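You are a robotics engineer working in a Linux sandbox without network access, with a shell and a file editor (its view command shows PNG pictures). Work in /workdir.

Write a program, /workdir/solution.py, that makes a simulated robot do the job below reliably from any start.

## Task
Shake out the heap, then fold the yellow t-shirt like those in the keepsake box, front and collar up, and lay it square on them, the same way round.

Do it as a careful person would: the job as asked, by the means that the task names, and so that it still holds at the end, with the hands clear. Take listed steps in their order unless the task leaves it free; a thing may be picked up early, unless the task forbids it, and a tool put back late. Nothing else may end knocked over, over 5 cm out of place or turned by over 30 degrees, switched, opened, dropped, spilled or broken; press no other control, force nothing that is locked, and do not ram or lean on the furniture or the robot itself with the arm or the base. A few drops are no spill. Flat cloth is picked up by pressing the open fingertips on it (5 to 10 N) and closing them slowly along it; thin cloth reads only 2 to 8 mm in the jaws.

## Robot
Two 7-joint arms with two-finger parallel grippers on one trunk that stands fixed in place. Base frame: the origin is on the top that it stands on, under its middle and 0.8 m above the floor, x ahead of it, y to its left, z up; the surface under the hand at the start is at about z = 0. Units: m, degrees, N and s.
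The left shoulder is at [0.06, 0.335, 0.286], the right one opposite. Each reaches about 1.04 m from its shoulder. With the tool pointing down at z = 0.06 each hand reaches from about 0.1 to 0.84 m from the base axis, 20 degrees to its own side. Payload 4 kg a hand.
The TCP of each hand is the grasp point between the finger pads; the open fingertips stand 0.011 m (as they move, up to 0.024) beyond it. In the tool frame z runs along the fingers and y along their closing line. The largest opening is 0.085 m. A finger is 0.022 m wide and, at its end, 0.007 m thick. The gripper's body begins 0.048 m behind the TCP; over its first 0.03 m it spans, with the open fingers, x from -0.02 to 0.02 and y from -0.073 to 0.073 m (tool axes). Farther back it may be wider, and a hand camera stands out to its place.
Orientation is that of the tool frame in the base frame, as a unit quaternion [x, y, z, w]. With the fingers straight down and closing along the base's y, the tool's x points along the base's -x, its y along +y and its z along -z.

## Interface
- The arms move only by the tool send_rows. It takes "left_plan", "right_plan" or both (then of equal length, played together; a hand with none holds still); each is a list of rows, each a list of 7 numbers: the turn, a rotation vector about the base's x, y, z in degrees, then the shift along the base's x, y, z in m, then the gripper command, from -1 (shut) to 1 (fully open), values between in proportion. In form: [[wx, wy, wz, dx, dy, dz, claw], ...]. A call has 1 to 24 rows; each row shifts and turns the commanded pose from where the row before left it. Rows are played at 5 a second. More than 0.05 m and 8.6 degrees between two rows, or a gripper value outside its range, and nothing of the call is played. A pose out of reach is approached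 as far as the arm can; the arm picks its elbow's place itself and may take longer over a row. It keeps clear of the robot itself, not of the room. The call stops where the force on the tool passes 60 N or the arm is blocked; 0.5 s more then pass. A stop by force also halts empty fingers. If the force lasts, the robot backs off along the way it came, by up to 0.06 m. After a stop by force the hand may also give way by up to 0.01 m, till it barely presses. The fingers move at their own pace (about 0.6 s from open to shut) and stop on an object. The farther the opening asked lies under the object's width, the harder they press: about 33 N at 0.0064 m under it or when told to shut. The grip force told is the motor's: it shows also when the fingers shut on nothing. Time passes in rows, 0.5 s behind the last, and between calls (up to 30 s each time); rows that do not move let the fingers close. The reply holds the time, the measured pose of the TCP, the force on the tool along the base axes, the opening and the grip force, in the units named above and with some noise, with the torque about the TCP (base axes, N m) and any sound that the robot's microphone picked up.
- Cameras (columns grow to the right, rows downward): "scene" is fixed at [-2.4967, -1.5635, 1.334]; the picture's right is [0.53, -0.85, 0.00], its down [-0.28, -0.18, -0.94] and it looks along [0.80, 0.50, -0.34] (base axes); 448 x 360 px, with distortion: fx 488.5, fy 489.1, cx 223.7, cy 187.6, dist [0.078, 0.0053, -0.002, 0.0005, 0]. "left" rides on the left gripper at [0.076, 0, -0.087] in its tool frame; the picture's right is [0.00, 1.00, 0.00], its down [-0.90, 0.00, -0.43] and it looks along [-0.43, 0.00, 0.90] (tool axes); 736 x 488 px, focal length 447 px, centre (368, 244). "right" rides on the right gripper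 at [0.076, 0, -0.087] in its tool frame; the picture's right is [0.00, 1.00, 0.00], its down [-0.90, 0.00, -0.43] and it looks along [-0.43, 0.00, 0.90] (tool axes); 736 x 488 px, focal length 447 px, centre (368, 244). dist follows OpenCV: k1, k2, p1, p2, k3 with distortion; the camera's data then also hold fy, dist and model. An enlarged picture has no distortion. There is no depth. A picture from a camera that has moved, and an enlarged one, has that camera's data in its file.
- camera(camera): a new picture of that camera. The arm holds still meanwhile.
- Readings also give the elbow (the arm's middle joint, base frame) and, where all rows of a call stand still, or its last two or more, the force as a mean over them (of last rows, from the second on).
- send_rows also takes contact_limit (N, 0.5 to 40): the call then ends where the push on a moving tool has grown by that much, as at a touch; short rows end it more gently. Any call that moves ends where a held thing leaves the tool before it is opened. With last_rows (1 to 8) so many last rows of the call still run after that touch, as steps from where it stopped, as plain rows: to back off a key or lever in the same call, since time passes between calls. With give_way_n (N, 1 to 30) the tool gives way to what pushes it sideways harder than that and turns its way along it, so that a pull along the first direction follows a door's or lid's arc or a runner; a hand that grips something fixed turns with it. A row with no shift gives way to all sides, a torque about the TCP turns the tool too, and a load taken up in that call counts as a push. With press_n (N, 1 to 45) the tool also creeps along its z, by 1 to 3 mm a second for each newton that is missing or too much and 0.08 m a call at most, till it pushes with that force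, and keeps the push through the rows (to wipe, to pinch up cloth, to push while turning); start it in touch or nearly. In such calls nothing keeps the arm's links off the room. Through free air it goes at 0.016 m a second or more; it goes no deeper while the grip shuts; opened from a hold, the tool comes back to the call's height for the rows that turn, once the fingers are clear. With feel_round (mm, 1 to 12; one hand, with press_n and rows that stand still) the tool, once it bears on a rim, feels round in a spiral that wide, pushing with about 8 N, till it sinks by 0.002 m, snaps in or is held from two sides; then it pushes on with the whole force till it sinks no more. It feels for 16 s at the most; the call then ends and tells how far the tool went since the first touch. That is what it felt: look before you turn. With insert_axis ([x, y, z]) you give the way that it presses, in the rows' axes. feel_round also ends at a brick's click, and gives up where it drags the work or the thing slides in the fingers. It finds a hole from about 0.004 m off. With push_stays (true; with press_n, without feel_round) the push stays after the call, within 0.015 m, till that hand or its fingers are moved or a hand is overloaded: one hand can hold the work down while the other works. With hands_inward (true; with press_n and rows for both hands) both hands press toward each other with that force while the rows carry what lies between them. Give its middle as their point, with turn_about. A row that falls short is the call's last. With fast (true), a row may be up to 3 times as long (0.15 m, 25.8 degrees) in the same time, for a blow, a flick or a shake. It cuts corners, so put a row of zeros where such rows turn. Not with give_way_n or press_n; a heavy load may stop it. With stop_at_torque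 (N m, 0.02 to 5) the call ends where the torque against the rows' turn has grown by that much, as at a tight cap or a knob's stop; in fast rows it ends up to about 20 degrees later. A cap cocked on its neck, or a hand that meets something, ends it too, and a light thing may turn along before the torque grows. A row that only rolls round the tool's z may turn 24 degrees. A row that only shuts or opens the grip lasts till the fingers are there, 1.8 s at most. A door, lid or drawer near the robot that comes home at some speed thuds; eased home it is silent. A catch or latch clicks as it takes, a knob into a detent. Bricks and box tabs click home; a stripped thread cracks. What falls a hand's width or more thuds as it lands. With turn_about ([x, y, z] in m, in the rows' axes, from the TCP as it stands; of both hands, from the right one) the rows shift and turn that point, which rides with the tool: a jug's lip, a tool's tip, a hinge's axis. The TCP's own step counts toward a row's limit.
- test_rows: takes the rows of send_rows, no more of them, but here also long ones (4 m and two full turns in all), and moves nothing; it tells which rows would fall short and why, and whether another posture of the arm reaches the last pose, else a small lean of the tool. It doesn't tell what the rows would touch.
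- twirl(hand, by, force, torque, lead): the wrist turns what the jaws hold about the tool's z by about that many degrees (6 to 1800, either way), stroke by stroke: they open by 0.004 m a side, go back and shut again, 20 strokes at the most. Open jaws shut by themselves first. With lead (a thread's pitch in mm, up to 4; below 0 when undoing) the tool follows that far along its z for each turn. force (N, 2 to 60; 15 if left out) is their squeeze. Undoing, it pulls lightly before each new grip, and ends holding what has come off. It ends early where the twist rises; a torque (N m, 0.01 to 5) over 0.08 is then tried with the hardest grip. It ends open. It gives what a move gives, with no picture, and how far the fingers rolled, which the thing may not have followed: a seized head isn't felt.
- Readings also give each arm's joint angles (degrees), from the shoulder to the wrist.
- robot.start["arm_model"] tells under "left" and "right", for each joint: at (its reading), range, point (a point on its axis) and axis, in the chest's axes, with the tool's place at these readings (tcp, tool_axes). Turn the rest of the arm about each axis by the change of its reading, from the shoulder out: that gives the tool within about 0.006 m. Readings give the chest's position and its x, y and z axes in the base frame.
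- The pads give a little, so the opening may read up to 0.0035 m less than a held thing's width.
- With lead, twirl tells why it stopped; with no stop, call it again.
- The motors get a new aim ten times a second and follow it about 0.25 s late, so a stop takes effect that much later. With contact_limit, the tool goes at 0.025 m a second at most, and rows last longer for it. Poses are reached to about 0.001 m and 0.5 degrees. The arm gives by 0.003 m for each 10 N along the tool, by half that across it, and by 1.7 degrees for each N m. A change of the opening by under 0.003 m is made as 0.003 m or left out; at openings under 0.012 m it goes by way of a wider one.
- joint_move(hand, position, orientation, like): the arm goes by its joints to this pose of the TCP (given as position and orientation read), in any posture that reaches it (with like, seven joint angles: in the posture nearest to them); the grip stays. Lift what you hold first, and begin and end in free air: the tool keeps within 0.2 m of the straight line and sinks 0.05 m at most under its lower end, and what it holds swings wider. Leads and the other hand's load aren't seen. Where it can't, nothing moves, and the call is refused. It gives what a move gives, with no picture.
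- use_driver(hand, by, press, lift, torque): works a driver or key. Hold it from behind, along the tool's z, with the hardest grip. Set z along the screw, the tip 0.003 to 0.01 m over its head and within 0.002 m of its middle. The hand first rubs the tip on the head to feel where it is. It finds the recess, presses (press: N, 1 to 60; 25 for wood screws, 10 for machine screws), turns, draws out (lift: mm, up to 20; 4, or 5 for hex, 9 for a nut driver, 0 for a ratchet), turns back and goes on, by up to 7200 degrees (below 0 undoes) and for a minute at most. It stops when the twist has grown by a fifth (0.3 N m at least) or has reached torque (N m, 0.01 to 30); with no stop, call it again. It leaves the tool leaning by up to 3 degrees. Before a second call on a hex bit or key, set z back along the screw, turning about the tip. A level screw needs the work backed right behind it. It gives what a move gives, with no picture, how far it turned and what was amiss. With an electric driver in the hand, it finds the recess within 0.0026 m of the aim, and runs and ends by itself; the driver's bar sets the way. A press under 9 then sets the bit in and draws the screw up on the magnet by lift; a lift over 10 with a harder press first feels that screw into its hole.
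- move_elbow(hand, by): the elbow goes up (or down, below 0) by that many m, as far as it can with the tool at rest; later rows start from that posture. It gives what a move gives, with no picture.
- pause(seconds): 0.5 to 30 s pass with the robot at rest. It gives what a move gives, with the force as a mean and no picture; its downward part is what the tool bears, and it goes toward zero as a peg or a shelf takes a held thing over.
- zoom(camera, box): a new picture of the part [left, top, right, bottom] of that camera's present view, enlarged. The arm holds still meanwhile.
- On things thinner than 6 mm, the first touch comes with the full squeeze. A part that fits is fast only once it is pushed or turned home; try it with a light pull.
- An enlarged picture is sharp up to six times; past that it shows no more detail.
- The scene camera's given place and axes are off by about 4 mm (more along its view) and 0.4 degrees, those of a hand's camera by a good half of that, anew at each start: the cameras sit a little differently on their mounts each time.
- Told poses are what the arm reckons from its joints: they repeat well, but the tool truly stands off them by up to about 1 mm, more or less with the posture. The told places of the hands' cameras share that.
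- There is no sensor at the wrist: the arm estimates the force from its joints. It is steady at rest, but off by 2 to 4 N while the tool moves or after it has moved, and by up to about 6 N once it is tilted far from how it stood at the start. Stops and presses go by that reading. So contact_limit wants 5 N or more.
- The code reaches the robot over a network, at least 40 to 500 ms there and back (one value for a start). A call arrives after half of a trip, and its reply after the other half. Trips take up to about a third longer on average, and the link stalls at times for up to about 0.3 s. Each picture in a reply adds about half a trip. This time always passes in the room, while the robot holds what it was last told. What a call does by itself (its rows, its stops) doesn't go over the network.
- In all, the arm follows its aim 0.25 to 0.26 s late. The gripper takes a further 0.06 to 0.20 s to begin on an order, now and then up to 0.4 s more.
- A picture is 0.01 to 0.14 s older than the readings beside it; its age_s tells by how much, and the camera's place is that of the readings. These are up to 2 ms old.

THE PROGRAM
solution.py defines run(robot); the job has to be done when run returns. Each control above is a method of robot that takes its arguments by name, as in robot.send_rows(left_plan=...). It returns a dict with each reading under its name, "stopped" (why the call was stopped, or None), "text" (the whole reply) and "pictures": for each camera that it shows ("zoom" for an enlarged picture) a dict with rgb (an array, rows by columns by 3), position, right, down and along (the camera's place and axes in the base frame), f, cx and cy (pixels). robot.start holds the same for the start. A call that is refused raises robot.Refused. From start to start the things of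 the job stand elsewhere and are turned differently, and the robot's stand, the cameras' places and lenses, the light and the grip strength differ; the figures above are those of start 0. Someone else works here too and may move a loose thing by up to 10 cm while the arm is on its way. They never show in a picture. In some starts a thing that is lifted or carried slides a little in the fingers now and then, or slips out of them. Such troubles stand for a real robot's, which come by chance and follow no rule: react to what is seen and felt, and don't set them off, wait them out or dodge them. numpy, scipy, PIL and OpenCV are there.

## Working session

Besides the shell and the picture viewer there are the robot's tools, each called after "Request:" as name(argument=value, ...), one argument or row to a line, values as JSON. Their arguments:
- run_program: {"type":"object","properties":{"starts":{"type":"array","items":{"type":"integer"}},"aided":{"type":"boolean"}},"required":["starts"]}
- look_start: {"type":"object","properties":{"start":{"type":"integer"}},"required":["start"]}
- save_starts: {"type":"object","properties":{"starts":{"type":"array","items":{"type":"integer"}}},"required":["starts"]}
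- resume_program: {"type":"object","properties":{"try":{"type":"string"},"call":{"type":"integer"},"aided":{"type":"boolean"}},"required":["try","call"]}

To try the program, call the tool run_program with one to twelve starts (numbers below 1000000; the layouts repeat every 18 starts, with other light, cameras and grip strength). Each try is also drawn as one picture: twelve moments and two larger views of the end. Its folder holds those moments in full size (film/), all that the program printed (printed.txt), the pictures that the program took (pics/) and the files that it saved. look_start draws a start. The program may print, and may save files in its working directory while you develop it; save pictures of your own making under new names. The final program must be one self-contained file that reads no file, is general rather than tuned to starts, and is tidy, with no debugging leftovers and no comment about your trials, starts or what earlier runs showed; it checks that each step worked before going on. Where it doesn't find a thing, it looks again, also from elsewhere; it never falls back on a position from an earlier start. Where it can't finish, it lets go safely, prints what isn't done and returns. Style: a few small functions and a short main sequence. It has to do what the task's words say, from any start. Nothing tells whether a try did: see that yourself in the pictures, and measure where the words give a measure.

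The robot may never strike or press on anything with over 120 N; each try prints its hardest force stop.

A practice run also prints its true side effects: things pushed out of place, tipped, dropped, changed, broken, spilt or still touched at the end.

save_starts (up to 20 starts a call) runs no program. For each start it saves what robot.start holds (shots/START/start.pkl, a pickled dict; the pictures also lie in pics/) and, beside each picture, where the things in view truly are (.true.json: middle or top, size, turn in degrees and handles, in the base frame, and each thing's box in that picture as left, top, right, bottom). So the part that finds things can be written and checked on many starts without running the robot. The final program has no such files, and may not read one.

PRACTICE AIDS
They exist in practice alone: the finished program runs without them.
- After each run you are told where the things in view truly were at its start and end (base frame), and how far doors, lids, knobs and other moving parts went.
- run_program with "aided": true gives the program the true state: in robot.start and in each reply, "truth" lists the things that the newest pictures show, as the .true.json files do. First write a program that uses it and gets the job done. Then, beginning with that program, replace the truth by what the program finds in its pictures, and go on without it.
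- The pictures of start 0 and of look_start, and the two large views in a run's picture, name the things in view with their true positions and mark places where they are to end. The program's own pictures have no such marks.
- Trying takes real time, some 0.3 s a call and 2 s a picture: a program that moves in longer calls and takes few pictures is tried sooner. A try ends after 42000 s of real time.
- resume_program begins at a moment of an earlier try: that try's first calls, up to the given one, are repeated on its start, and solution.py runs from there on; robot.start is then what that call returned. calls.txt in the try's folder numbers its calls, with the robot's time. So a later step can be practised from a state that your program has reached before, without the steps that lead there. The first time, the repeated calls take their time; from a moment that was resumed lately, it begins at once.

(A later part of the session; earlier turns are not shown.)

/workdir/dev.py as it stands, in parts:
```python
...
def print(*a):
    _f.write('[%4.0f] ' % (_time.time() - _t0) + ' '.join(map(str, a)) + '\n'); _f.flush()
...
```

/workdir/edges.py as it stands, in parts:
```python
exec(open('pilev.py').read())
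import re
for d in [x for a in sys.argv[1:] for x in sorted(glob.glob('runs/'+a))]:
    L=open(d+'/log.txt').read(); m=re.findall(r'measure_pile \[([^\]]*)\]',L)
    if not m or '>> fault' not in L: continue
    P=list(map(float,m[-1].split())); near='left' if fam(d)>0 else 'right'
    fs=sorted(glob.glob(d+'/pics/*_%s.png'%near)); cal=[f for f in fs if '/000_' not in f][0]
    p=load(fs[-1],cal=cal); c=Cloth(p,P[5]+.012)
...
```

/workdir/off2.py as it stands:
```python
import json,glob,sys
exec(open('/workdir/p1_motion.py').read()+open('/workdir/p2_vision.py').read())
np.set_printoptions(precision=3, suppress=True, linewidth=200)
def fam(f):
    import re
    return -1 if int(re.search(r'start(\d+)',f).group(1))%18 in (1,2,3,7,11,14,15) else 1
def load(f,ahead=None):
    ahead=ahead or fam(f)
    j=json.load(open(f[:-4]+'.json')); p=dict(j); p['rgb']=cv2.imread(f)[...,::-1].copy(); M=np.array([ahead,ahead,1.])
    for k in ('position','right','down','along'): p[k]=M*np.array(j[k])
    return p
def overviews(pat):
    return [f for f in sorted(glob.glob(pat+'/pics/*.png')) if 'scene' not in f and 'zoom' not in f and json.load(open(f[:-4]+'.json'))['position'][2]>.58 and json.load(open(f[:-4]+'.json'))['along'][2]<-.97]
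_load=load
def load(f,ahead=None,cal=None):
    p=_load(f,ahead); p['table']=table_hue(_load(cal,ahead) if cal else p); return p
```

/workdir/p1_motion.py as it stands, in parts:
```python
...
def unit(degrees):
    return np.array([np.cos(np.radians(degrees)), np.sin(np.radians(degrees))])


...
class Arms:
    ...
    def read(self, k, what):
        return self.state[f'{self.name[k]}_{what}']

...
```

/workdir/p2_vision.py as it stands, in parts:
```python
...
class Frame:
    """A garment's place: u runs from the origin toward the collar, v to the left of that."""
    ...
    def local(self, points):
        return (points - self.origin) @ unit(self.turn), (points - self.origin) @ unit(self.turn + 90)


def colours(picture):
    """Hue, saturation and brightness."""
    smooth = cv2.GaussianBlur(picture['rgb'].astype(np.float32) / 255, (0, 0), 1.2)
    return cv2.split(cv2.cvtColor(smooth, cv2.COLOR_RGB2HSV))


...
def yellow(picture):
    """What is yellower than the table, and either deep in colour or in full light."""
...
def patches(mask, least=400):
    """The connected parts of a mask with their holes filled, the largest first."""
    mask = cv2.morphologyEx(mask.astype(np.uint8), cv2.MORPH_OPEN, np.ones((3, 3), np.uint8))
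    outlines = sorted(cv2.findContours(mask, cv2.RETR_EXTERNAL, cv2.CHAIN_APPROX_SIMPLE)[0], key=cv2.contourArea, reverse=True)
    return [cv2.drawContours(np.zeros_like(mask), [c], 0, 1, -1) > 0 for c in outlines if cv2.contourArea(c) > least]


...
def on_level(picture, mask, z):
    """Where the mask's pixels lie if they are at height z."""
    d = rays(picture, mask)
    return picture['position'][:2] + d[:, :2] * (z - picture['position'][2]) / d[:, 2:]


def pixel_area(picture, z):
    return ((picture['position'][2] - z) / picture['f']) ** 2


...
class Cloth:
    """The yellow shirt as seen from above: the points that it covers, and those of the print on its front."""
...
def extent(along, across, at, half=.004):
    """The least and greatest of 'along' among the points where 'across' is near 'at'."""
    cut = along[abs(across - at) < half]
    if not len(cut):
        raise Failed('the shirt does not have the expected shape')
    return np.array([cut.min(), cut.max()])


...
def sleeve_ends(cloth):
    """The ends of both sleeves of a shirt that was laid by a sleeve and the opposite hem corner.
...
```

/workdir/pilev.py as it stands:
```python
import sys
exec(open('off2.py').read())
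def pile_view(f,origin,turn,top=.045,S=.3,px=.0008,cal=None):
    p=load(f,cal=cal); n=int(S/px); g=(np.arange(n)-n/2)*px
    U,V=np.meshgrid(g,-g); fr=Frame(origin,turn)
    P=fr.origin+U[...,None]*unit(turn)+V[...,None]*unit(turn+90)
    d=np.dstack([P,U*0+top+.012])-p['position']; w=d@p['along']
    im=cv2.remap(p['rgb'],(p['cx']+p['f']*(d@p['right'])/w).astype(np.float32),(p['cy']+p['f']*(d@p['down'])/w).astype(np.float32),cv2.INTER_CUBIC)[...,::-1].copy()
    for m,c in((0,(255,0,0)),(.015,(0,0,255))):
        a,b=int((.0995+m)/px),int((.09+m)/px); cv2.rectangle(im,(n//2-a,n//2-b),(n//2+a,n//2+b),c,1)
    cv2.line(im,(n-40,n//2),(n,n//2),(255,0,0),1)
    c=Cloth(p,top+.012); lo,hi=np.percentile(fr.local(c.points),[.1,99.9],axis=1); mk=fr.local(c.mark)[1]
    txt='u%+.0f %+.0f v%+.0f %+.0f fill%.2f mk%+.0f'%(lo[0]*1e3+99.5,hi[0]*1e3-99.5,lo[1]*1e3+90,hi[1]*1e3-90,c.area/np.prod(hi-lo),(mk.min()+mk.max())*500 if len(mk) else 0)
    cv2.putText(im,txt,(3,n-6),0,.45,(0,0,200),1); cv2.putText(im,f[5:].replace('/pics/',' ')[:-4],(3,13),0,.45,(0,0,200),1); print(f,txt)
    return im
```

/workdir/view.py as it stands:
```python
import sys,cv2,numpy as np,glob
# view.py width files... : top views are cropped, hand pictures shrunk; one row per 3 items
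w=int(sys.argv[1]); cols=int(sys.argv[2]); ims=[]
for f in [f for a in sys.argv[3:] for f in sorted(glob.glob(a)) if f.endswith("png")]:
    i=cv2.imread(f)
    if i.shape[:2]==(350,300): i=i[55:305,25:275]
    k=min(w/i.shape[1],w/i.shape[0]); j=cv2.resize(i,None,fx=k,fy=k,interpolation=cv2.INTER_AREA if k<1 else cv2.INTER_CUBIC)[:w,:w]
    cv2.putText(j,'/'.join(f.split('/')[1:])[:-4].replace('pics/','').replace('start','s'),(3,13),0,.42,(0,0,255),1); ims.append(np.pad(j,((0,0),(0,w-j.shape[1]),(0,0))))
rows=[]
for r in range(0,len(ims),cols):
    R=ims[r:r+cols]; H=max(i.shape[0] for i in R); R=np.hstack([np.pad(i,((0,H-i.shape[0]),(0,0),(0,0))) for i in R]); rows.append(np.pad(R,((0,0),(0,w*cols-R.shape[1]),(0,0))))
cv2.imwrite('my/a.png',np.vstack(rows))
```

View /workdir/my/a.png

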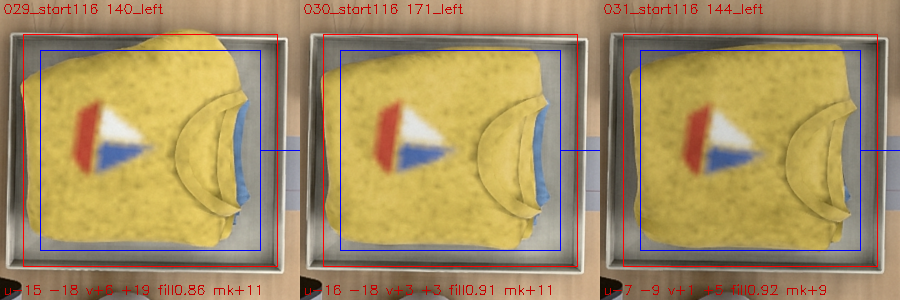

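```bash
cd /workdir; for r in 029_start115 029_start114 029_start122 029_start112 027_start1 027_start11 027_start7; do echo $r; grep -E "carry|pinch" runs/$r/log.txt | tail -5 | grep -oE "^\[ *[0-9]+\] [a-z_]+|gap[0-9.]+|F\[[^]]*\]" | tr '\n' ' ' | sed 's/\[ *[0-9]*\] /\n  /g'; echo; done; python3 view.py 500 2 runs/029_start115/top0246.png runs/029_start115/top0284.png
```

```text
029_start115

  carry F[0.1 1. 2.3] gap0.0045 F[ 0.6 0.4 -0.4] gap0.0035 
  pinch F[-0.8 1.4 12.9] gap0.0408 F[-0.3 0.1 7.2] gap0.0413 
  carry F[0.4 0.4 0.4] gap0.0053 F[-1.5 2.6 -5.4] gap0.0047 
  carry F[-0.  1.5 1.5] gap0.0053 F[-3.4 1.4 -6.3] gap0.0045 
  carry F[-1.2 0.1 0.5] gap0.0025 F[-1.  1.6 -3.4] gap0.0045 
029_start114

  carry F[ 0.5 -0.9 1.4] gap0.0032 F[ 0.4 -0.1 -0.5] gap0.0027 
  pinch F[-1. -0.1 10.9] gap0.0408 F[-3.4 -1.3 6.1] gap0.0405 
  carry F[-0.1 -0.1 0.1] gap0.006 F[-1.7 2.8 -1.3] gap0.0041 
  carry F[ 0.6 -1.7 1.2] gap0.006 F[-1.4 2.5 0.6] gap0.0041 
  carry F[1.6 0.2 1.2] gap0.006 F[-2.4 2.  0.1] gap0.0036 
029_start122

  pinch F[-1. -0.5 11.2] gap0.0061 F[-0.8 -0.5 4.1] gap0.0032 
  pinch F[-0.9 -0.5 11.1] gap0.0061 F[-2.8 -2.1 12.6] gap0.0412 
  carry F[-0.7 -0.3 0. ] gap0.0047 F[-4.8 1.2 -0.1] gap0.004 
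  carry F[-0.1 0.3 0.3] gap0.0047 F[-4.6 1.3 0.9] gap0.004 
  carry F[ 0.5 -0.4 0.8] gap0.0047 F[-4.8 0.3 1.1] gap0.004 
029_start112

  carry F[ 1.6 -1.  1.2] gap0.0048 F[ 2.4 -0.1 3.7] gap0.002 
  pinch F[-1.2 0.5 11. ] gap0.04 F[-1.5 -2.2 9.7] gap0.04 
  carry F[ 4. -1.5 1.3] gap0.0043 F[ 0.3 1.3 -2.3] gap0.0048 
  carry F[2.9 0.5 0.5] gap0.0043 F[ 0.3 1.8 -2.3] gap0.0048 
  carry F[ 4.6 -0.2 2.5] gap0.0041 F[-2.2 2.2 -0.9] gap0.0048 
027_start1

  pinch F[-0.1 0.2 2.4] gap0.0033 F[1.3 2.1 9.1] gap0.0068 
  pinch F[-0.3 1.4 14.5] gap0.0411 F[1.3 2.2 9.3] gap0.0068 
  carry F[2. 0.1 1.1] gap0.0033 F[4.3 0.7 3.6] gap0.0059 
  carry F[1.3 0.2 2.9] gap0.0033 F[ 2.1 -0.6 5.6] gap0.0059 
  carry F[3. 0.1 4.2] gap0.0033 F[1.4 2.3 5.2] gap0.0055 
027_start11

  carry F[ 1.3 -0.1 0.6] gap0.0032 F[-1.  0.3 2.1] gap0.0065 
  pinch F[1.8 0.9 9.2] gap0.0408 F[-1.6 1.4 9.9] gap0.0405 
  carry F[ 2.4 1.4 -0.3] gap0.0045 F[0.3 1.2 0.9] gap0.0025 
  carry F[ 2.1 0.4 -0.3] gap0.0045 F[ 0.2 -1.9 1. ] gap0.0025 
  carry F[ 3.7 0.3 -0.3] gap0.0045 F[-2.2 0.2 1.9] gap0.0025 
027_start7

  pinch F[-1.5 1.8 9.2] gap0.0053 F[-1.1 -0.3 4.5] gap0.0046 
  pinch F[-1.4 2.  9. ] gap0.0053 F[-3.6 0.8 11.6] gap0.0407 
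  carry F[ 0.8 2.7 -2.3] gap0.003 F[-3.6 0.2 0. ] gap0.0049 
  carry F[-0.4 1.1 -2.3] gap0.003 F[-2.5 -0.2 1.2] gap0.0049 
  carry F[0.5 1.6 0.1] gap0.003 F[-2.8 0.2 1.8] gap0.0046 
```

View /workdir/my/a.png

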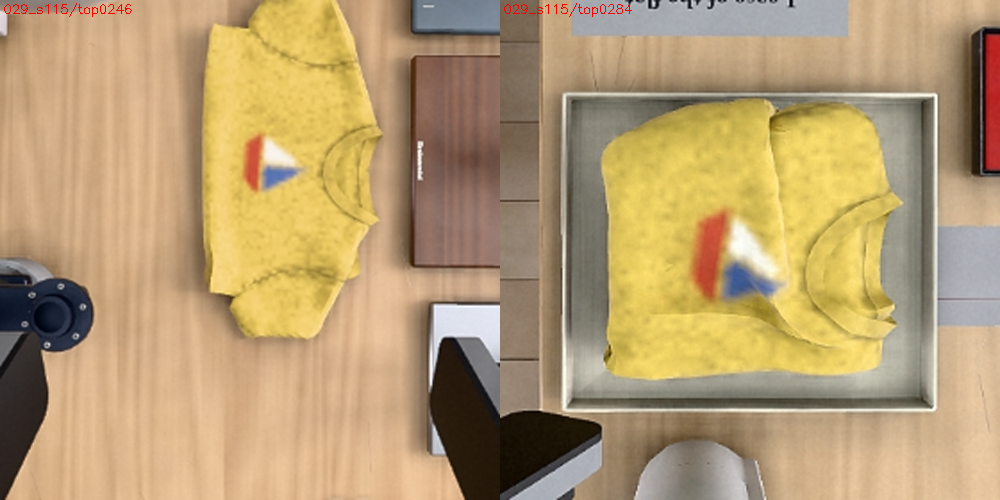

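```bash
cd /workdir; cat > crease.py <<'E'
exec(open('pilev.py').read())
import re
def creases(picture, pile, vis=False):
    hue, saturation, value = colours(picture)
    whole = patches(yellow(picture))[0]
    px = pixel_area(picture, pile.top) ** .5
    disc = lambda r: cv2.getStructuringElement(cv2.MORPH_ELLIPSE, (2 * int(r / px) + 1,) * 2)
    plain = cv2.erode(whole.astype(np.uint8), disc(.012)) & ~cv2.dilate((whole & ~yellow(picture)).astype(np.uint8), disc(.006))
    u, v = pile.local(on_level(picture, plain, pile.top))
    plain[plain > 0] = (u < .01) | ((abs(v) > .065) & (u < .05))
    L = np.log(cv2.GaussianBlur(picture['rgb'][..., :2].astype(np.float32).mean(2), (0, 0), .7) + 5)
    best = 0
    for a in range(0, 180, 10):
        y, x = np.mgrid[-20:21, -20:21] * px
        s, t = x * unit(a)[0] + y * unit(a)[1], y * unit(a)[0] - x * unit(a)[1]
        k = t * np.exp(-(t / .0014) ** 2 - (s / .012) ** 2); k /= abs(k).sum() / 2
        best = np.maximum(best, abs(cv2.filter2D(L, -1, k.astype(np.float32))))
    r = best * plain
    return r, [round(float(x), 3) for x in (np.median(best[plain > 0]), np.percentile(best[plain > 0], 99), r.max())]
ims=[]
for d in [x for a in sys.argv[1:] for x in sorted(glob.glob('runs/'+a))]:
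    L=open(d+'/log.txt').read(); m=re.findall(r'measure_pile \[([^\]]*)\]',L)
    if not m or '>> fault' not in L: continue
    P=list(map(float,m[-1].split())); near='left' if fam(d)>0 else 'right'
    fs=sorted(glob.glob(d+'/pics/*_%s.png'%near)); cal=[f for f in fs if '/000_' not in f][0]
    p=load(fs[-1],cal=cal); pile=Frame(P[:2],P[2],P[3],P[4],P[5]); c=Cloth(p,P[5]+.012)
    if c.area<.01: continue
    r,st=creases(p,pile); mu,mv=pile.local(c.mark); u,v=pile.local(c.points)
    print(d[5:],st,'print %.1f'%(c.cell*len(c.mark)*1e4), 'from bottom %.0f len %.0f wid %.0f'%((np.percentile(mu,1)-extent(u,v,mv.mean())[0])*1e3,np.ptp(np.percentile(mu,[1,99]))*1e3,np.ptp(np.percentile(mv,[1,99]))*1e3))
    ys,xs=np.nonzero(patches(yellow(p))[0]); cy,cx=int(ys.mean()),int(xs.mean())
    im=p['rgb'][...,::-1].copy(); im[r>.1]=(0,0,255); im[(r>.07)&(r<=.1)]=(255,0,255)
    im=np.pad(im,((150,150),(150,150),(0,0)))[cy+15:cy+285,cx+15:cx+285].copy(); cv2.putText(im,d[5:],(3,12),0,.45,(0,0,200),1); ims.append(im)
n=5; ims+=[ims[0]*0]*(-len(ims)%n)
cv2.imwrite('my/a.png',np.vstack([np.hstack(ims[i:i+n]) for i in range(0,len(ims),n)]))
E
python3 crease.py '026*' '027*' '029*' '031*'
```

```text
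026_start0 [0.019, 0.046, 0.058] print 20.4 from bottom 39 len 58 wid 51
027_start1 [0.032, 0.198, 0.489] print 12.6 from bottom 55 len 46 wid 47
027_start11 [0.028, 0.126, 0.175] print 17.7 from bottom 34 len 54 wid 53
027_start13 [0.022, 0.052, 0.071] print 20.3 from bottom 38 len 57 wid 53
027_start3 [0.018, 0.079, 0.106] print 23.4 from bottom 21 len 58 wid 55
027_start7 [0.023, 0.051, 0.062] print 18.3 from bottom 46 len 58 wid 55Traceback (most recent call last):
  File "/workdir/crease.py", line 29, in <module>
    print(d[5:],st,'print %.1f'%(c.cell*len(c.mark)*1e4), 'from bottom %.0f len %.0f wid %.0f'%((np.percentile(mu,1)-extent(u,v,mv.mean())[0])*1e3,np.ptp(np.percentile(mu,[1,99]))*1e3,np.ptp(np.percentile(mv,[1,99]))*1e3))
                                                                                                 ~~~~~~~~~~~~~^^^^^^
    return _quantile_unchecked(
        a, q, axis, out, overwrite_input, method, keepdims, weights)
    return _ureduce(a,
                    func=_quantile_ureduce_func,
    ...<5 lines>...
                    overwrite_input=overwrite_input,
                    method=method)
    r = func(a, **kwargs)
    result = _quantile(arr,
                       quantiles=q,
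    ...<2 lines>...
                       out=out,
                       weights=wgt)
    slices_having_nans = np.isnan(arr[-1, ...])
                                  ~~~^^^^^^^^^
IndexError: index -1 is out of bounds for axis 0 with size 0
```

View /workdir/my/a.png

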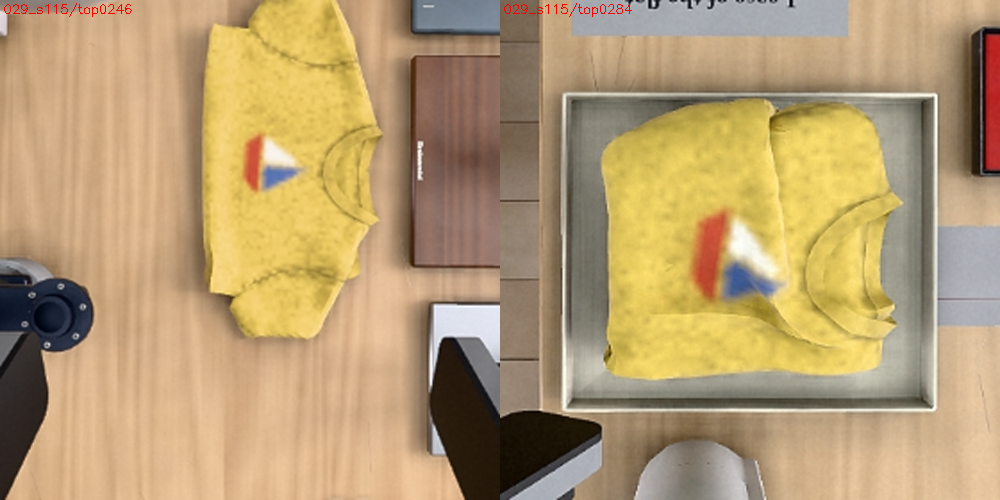

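```bash
cd /workdir; sed -i 's/if c.area<.01: continue/if c.area<.01 or not c.front_up: continue/' crease.py; python3 crease.py '026*' '027*' '029*' '031*' 2>&1 | tail -16
```

```text
026_start0 [0.019, 0.046, 0.058] print 20.4 from bottom 39 len 58 wid 51
027_start1 [0.032, 0.198, 0.489] print 12.6 from bottom 55 len 46 wid 47
027_start11 [0.028, 0.126, 0.175] print 17.7 from bottom 34 len 54 wid 53
027_start13 [0.022, 0.052, 0.071] print 20.3 from bottom 38 len 57 wid 53
027_start3 [0.018, 0.079, 0.106] print 23.4 from bottom 21 len 58 wid 55
027_start7 [0.023, 0.051, 0.062] print 18.3 from bottom 46 len 58 wid 55
029_start112 [0.016, 0.069, 0.102] print 16.9 from bottom 46 len 56 wid 46
029_start114 [0.016, 0.051, 0.066] print 21.6 from bottom 46 len 58 wid 55
029_start115 [0.023, 0.138, 0.342] print 17.7 from bottom 59 len 51 wid 51
029_start116 [0.02, 0.053, 0.069] print 21.1 from bottom 46 len 57 wid 53
029_start117 [0.02, 0.042, 0.061] print 18.3 from bottom 44 len 57 wid 53
029_start119 [0.022, 0.051, 0.077] print 13.7 from bottom 40 len 55 wid 49
029_start122 [0.016, 0.189, 0.283] print 13.0 from bottom 58 len 54 wid 42
031_start116 [0.02, 0.049, 0.064] print 20.8 from bottom 47 len 58 wid 52
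```

View /workdir/my/a.png

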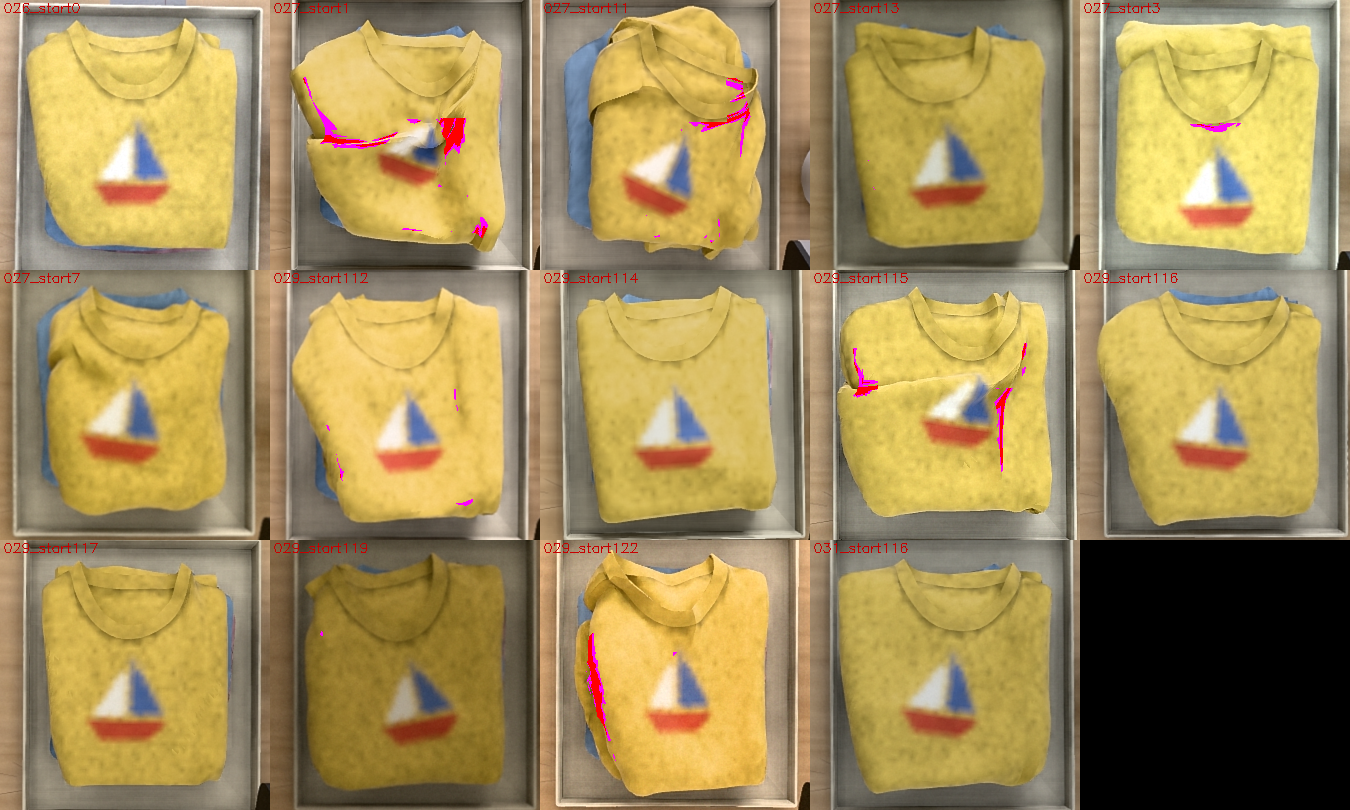

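```bash
cd /workdir; for r in 118 123; do echo $r; grep -E ">> (lowest|jaws|take_low|inside|sleeve)|STOP|FAILED" runs/029_start$r/log.txt | cut -c8-150 | head -24; done; python3 - <<'E'
import json,glob
for r in (118,123):
    fs=[f for f in sorted(glob.glob(f'runs/029_start{r}/pics/*.png')) if 'scene' not in f and '000_' not in f and abs(json.load(open(f[:-4]+'.json'))['along'][2])<.6]
    print(r,[f.split('/')[-1] for f in fs])
E
```

```text
118
>> inside [0.125 0.171]
lift:589 STOP stopped in row 3 (left hand): the force on the tool changed by as much as was asked; the commanded pose now lies on the row's lin
>> jaws 0 [(1, 0.0088, 5.3)] None
>> lowest_point [ 0.326 -0.081  0.3  ]
>> jaws 0 [(-1, 0.0037, 0.8)] None
>> take_lowest 0.2346316775011561
>> jaws 0.085 [(1, 0.0853, 1.2)] None
>> lowest_point [0.331 0.074 0.151]
>> jaws 0 [(1, 0.019, 2.7)] None
>> take_lowest 0.3730543692733859
>> sleeve_ends {1: array([0.225, 0.261], dtype=float32), -1: array([ 0.323, -0.037], dtype=float32)}
>> inside [0.232 0.24 ]
>> inside [ 0.311 -0.025]
>> jaws 0 [(1, 0.0048, 7.5), (-1, 0.0068, 7.5)] None
>> inside [0.37  0.072]
lift:589 STOP stopped in row 3 (left hand): the force on the tool changed by as much as was asked; the commanded pose now lies on the row's lin
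>> jaws 0 [(1, 0.0065, 2.3)] None
>> lowest_point [0.305 0.01  0.273]
>> jaws 0 [(-1, 0.0024, 0.0)] None
>> take_lowest 0.25005858703970846
>> jaws 0.085 [(1, 0.0853, 0.8)] None
>> lowest_point [0.24  0.063 0.157]
>> jaws 0 [(1, 0.0303, 1.5)] None
>> take_lowest 0.37041158304271765
123
>> inside [0.002 0.183]
lift:589 STOP stopped in row 3 (right hand): the force on the tool changed by as much as was asked; the commanded pose now lies on the row's li
>> jaws 0 [(1, 0.0104, 4.1)] None
>> lowest_point [ 0.312 -0.074  0.296]
>> jaws 0 [(-1, 0.0025, 0.8)] None
>> take_lowest 0.236781072815059
>> jaws 0.085 [(1, 0.0848, 1.5)] None
>> lowest_point [0.347 0.101 0.168]
>> jaws 0 [(1, 0.0025, 3.0)] stopped in row 5 (right hand): the held thing left the tool; the commanded pose is now the measured one
>> take_lowest 0.3580218303533142
>> sleeve_ends {1: array([0.164, 0.254], dtype=float32), -1: array([ 0.331, -0.038], dtype=float32)}
>> inside [0.18  0.237]
>> inside [ 0.319 -0.021]
>> jaws 0 [(1, 0.002, 3.9), (-1, 0.0073, 10.6)] None
>> inside [0.298 0.056]
lift:589 STOP stopped in row 3 (right hand): the force on the tool changed by as much as was asked; the commanded pose now lies on the row's li
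>> jaws 0 [(1, 0.0073, 5.0)] None
>> lowest_point None
>> lowest_point [ 0.241 -0.023  0.239]
>> jaws 0 [(-1, 0.0028, 0.2)] None
>> take_lowest 0.20266483072043673
>> jaws 0.085 [(1, 0.0851, 2.6)] None
>> lowest_point [0.328 0.09  0.149]
>> jaws 0 [(1, 0.0036, 3.4)] None
118 ['042_right.png', '044_right.png', '054_left.png', '057_left.png', '102_right.png', '104_right.png', '113_left.png', '115_left.png', '172_right.png', '174_right.png', '183_left.png', '185_left.png']
123 ['051_left.png', '054_left.png', '064_right.png', '066_right.png', '109_left.png', '112_left.png', '116_left.png', '118_left.png', '127_right.png', '129_right.png', '169_left.png', '171_left.png', '180_right.png', '182_right.png']
```

```bash
cd /workdir; A=runs/029_start118/pics; B=runs/029_start123/pics; C=runs/029_start114/pics; ls $C | grep -v json | tr '\n' ' '; python3 view.py 340 4 $A/044_right.png $A/054_left.png $A/057_left.png $A/115_left.png $B/054_left.png $B/064_right.png $B/066_right.png $B/129_right.png $B/171_left.png $B/182_right.png runs/029_start123/top0134.png runs/029_start123/top0245.png
```

```text
000_left.png 000_right.png 000_scene.png 005_left.png 006_right.png 015_right.png 022_right.png 041_right.png 044_right.png 054_left.png 056_left.png 066_right.png 084_right.png 101_right.png 116_left.png 118_left.png 121_right.png 138_left.png 
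```

View /workdir/my/a.png

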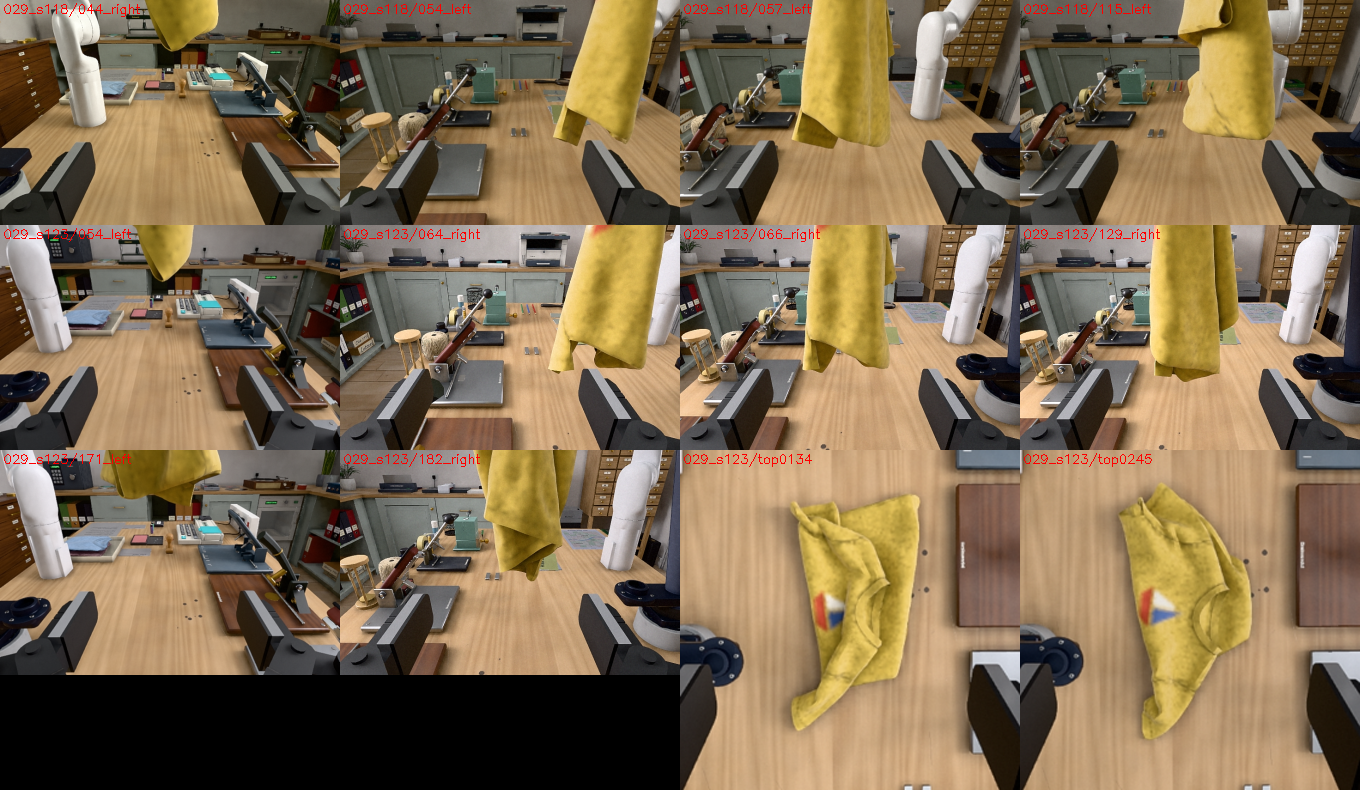

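```bash
cd /workdir; cat > diag.py <<'E'
exec(open('off2.py').read())
import re
ims=[]
for d in [x for a in sys.argv[1:] for x in sorted(glob.glob('runs/'+a))]:
    L=open(d+'/log.txt').read().split('\n'); ov=overviews(d); n=-1
    for i,l in enumerate(L):
        if ' overview:' in l: n+=1
        if '>> sleeve_ends' in l and n<len(ov):
            p=load(ov[n],cal=[f for f in sorted(glob.glob(d+'/pics/*'+ov[n][-8:])) if '/000_' not in f][0]); c=Cloth(p,.006)
            def band(turn,depth=.035):
                u, v = Frame((0, 0), turn).local(c.points); v = v[u < np.percentile(u, .5) + depth]
                return c.cell * len(v) / depth, np.ptp(v), turn
            b=max(band(t) for t in range(140,221,2))
            im=np.full((190,190,3),60,np.uint8); X,Y=np.meshgrid(np.arange(190)*.0026+.03,.33-np.arange(190)*.0026)
            dd=np.dstack([X,Y,X*0+.005])-p['position']; w=dd@p['along']
            im=cv2.remap(p['rgb'],(p['cx']+p['f']*(dd@p['right'])/w).astype(np.float32),(p['cy']+p['f']*(dd@p['down'])/w).astype(np.float32),cv2.INTER_AREA)[...,::-1].copy()
            try:
                for k,e in sleeve_ends(c).items(): cv2.circle(im,(int((e[0]-.03)/.0026),int((.33-e[1])/.0026)),4,(255,0,0) if k>0 else (0,0,255),-1)
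            except Failed: pass
            cv2.putText(im,d[5:].replace('start','')+' %.3f %.3f'%b[:2],(2,11),0,.38,(0,0,200)); ims.append(im)
n=7; ims+=[ims[0]*0]*(-len(ims)%n)
cv2.imwrite('my/a.png',np.vstack([np.hstack(ims[i:i+n]) for i in range(0,len(ims),n)]))
E
python3 diag.py '027*' '029*'
```

```text
(no output)
```

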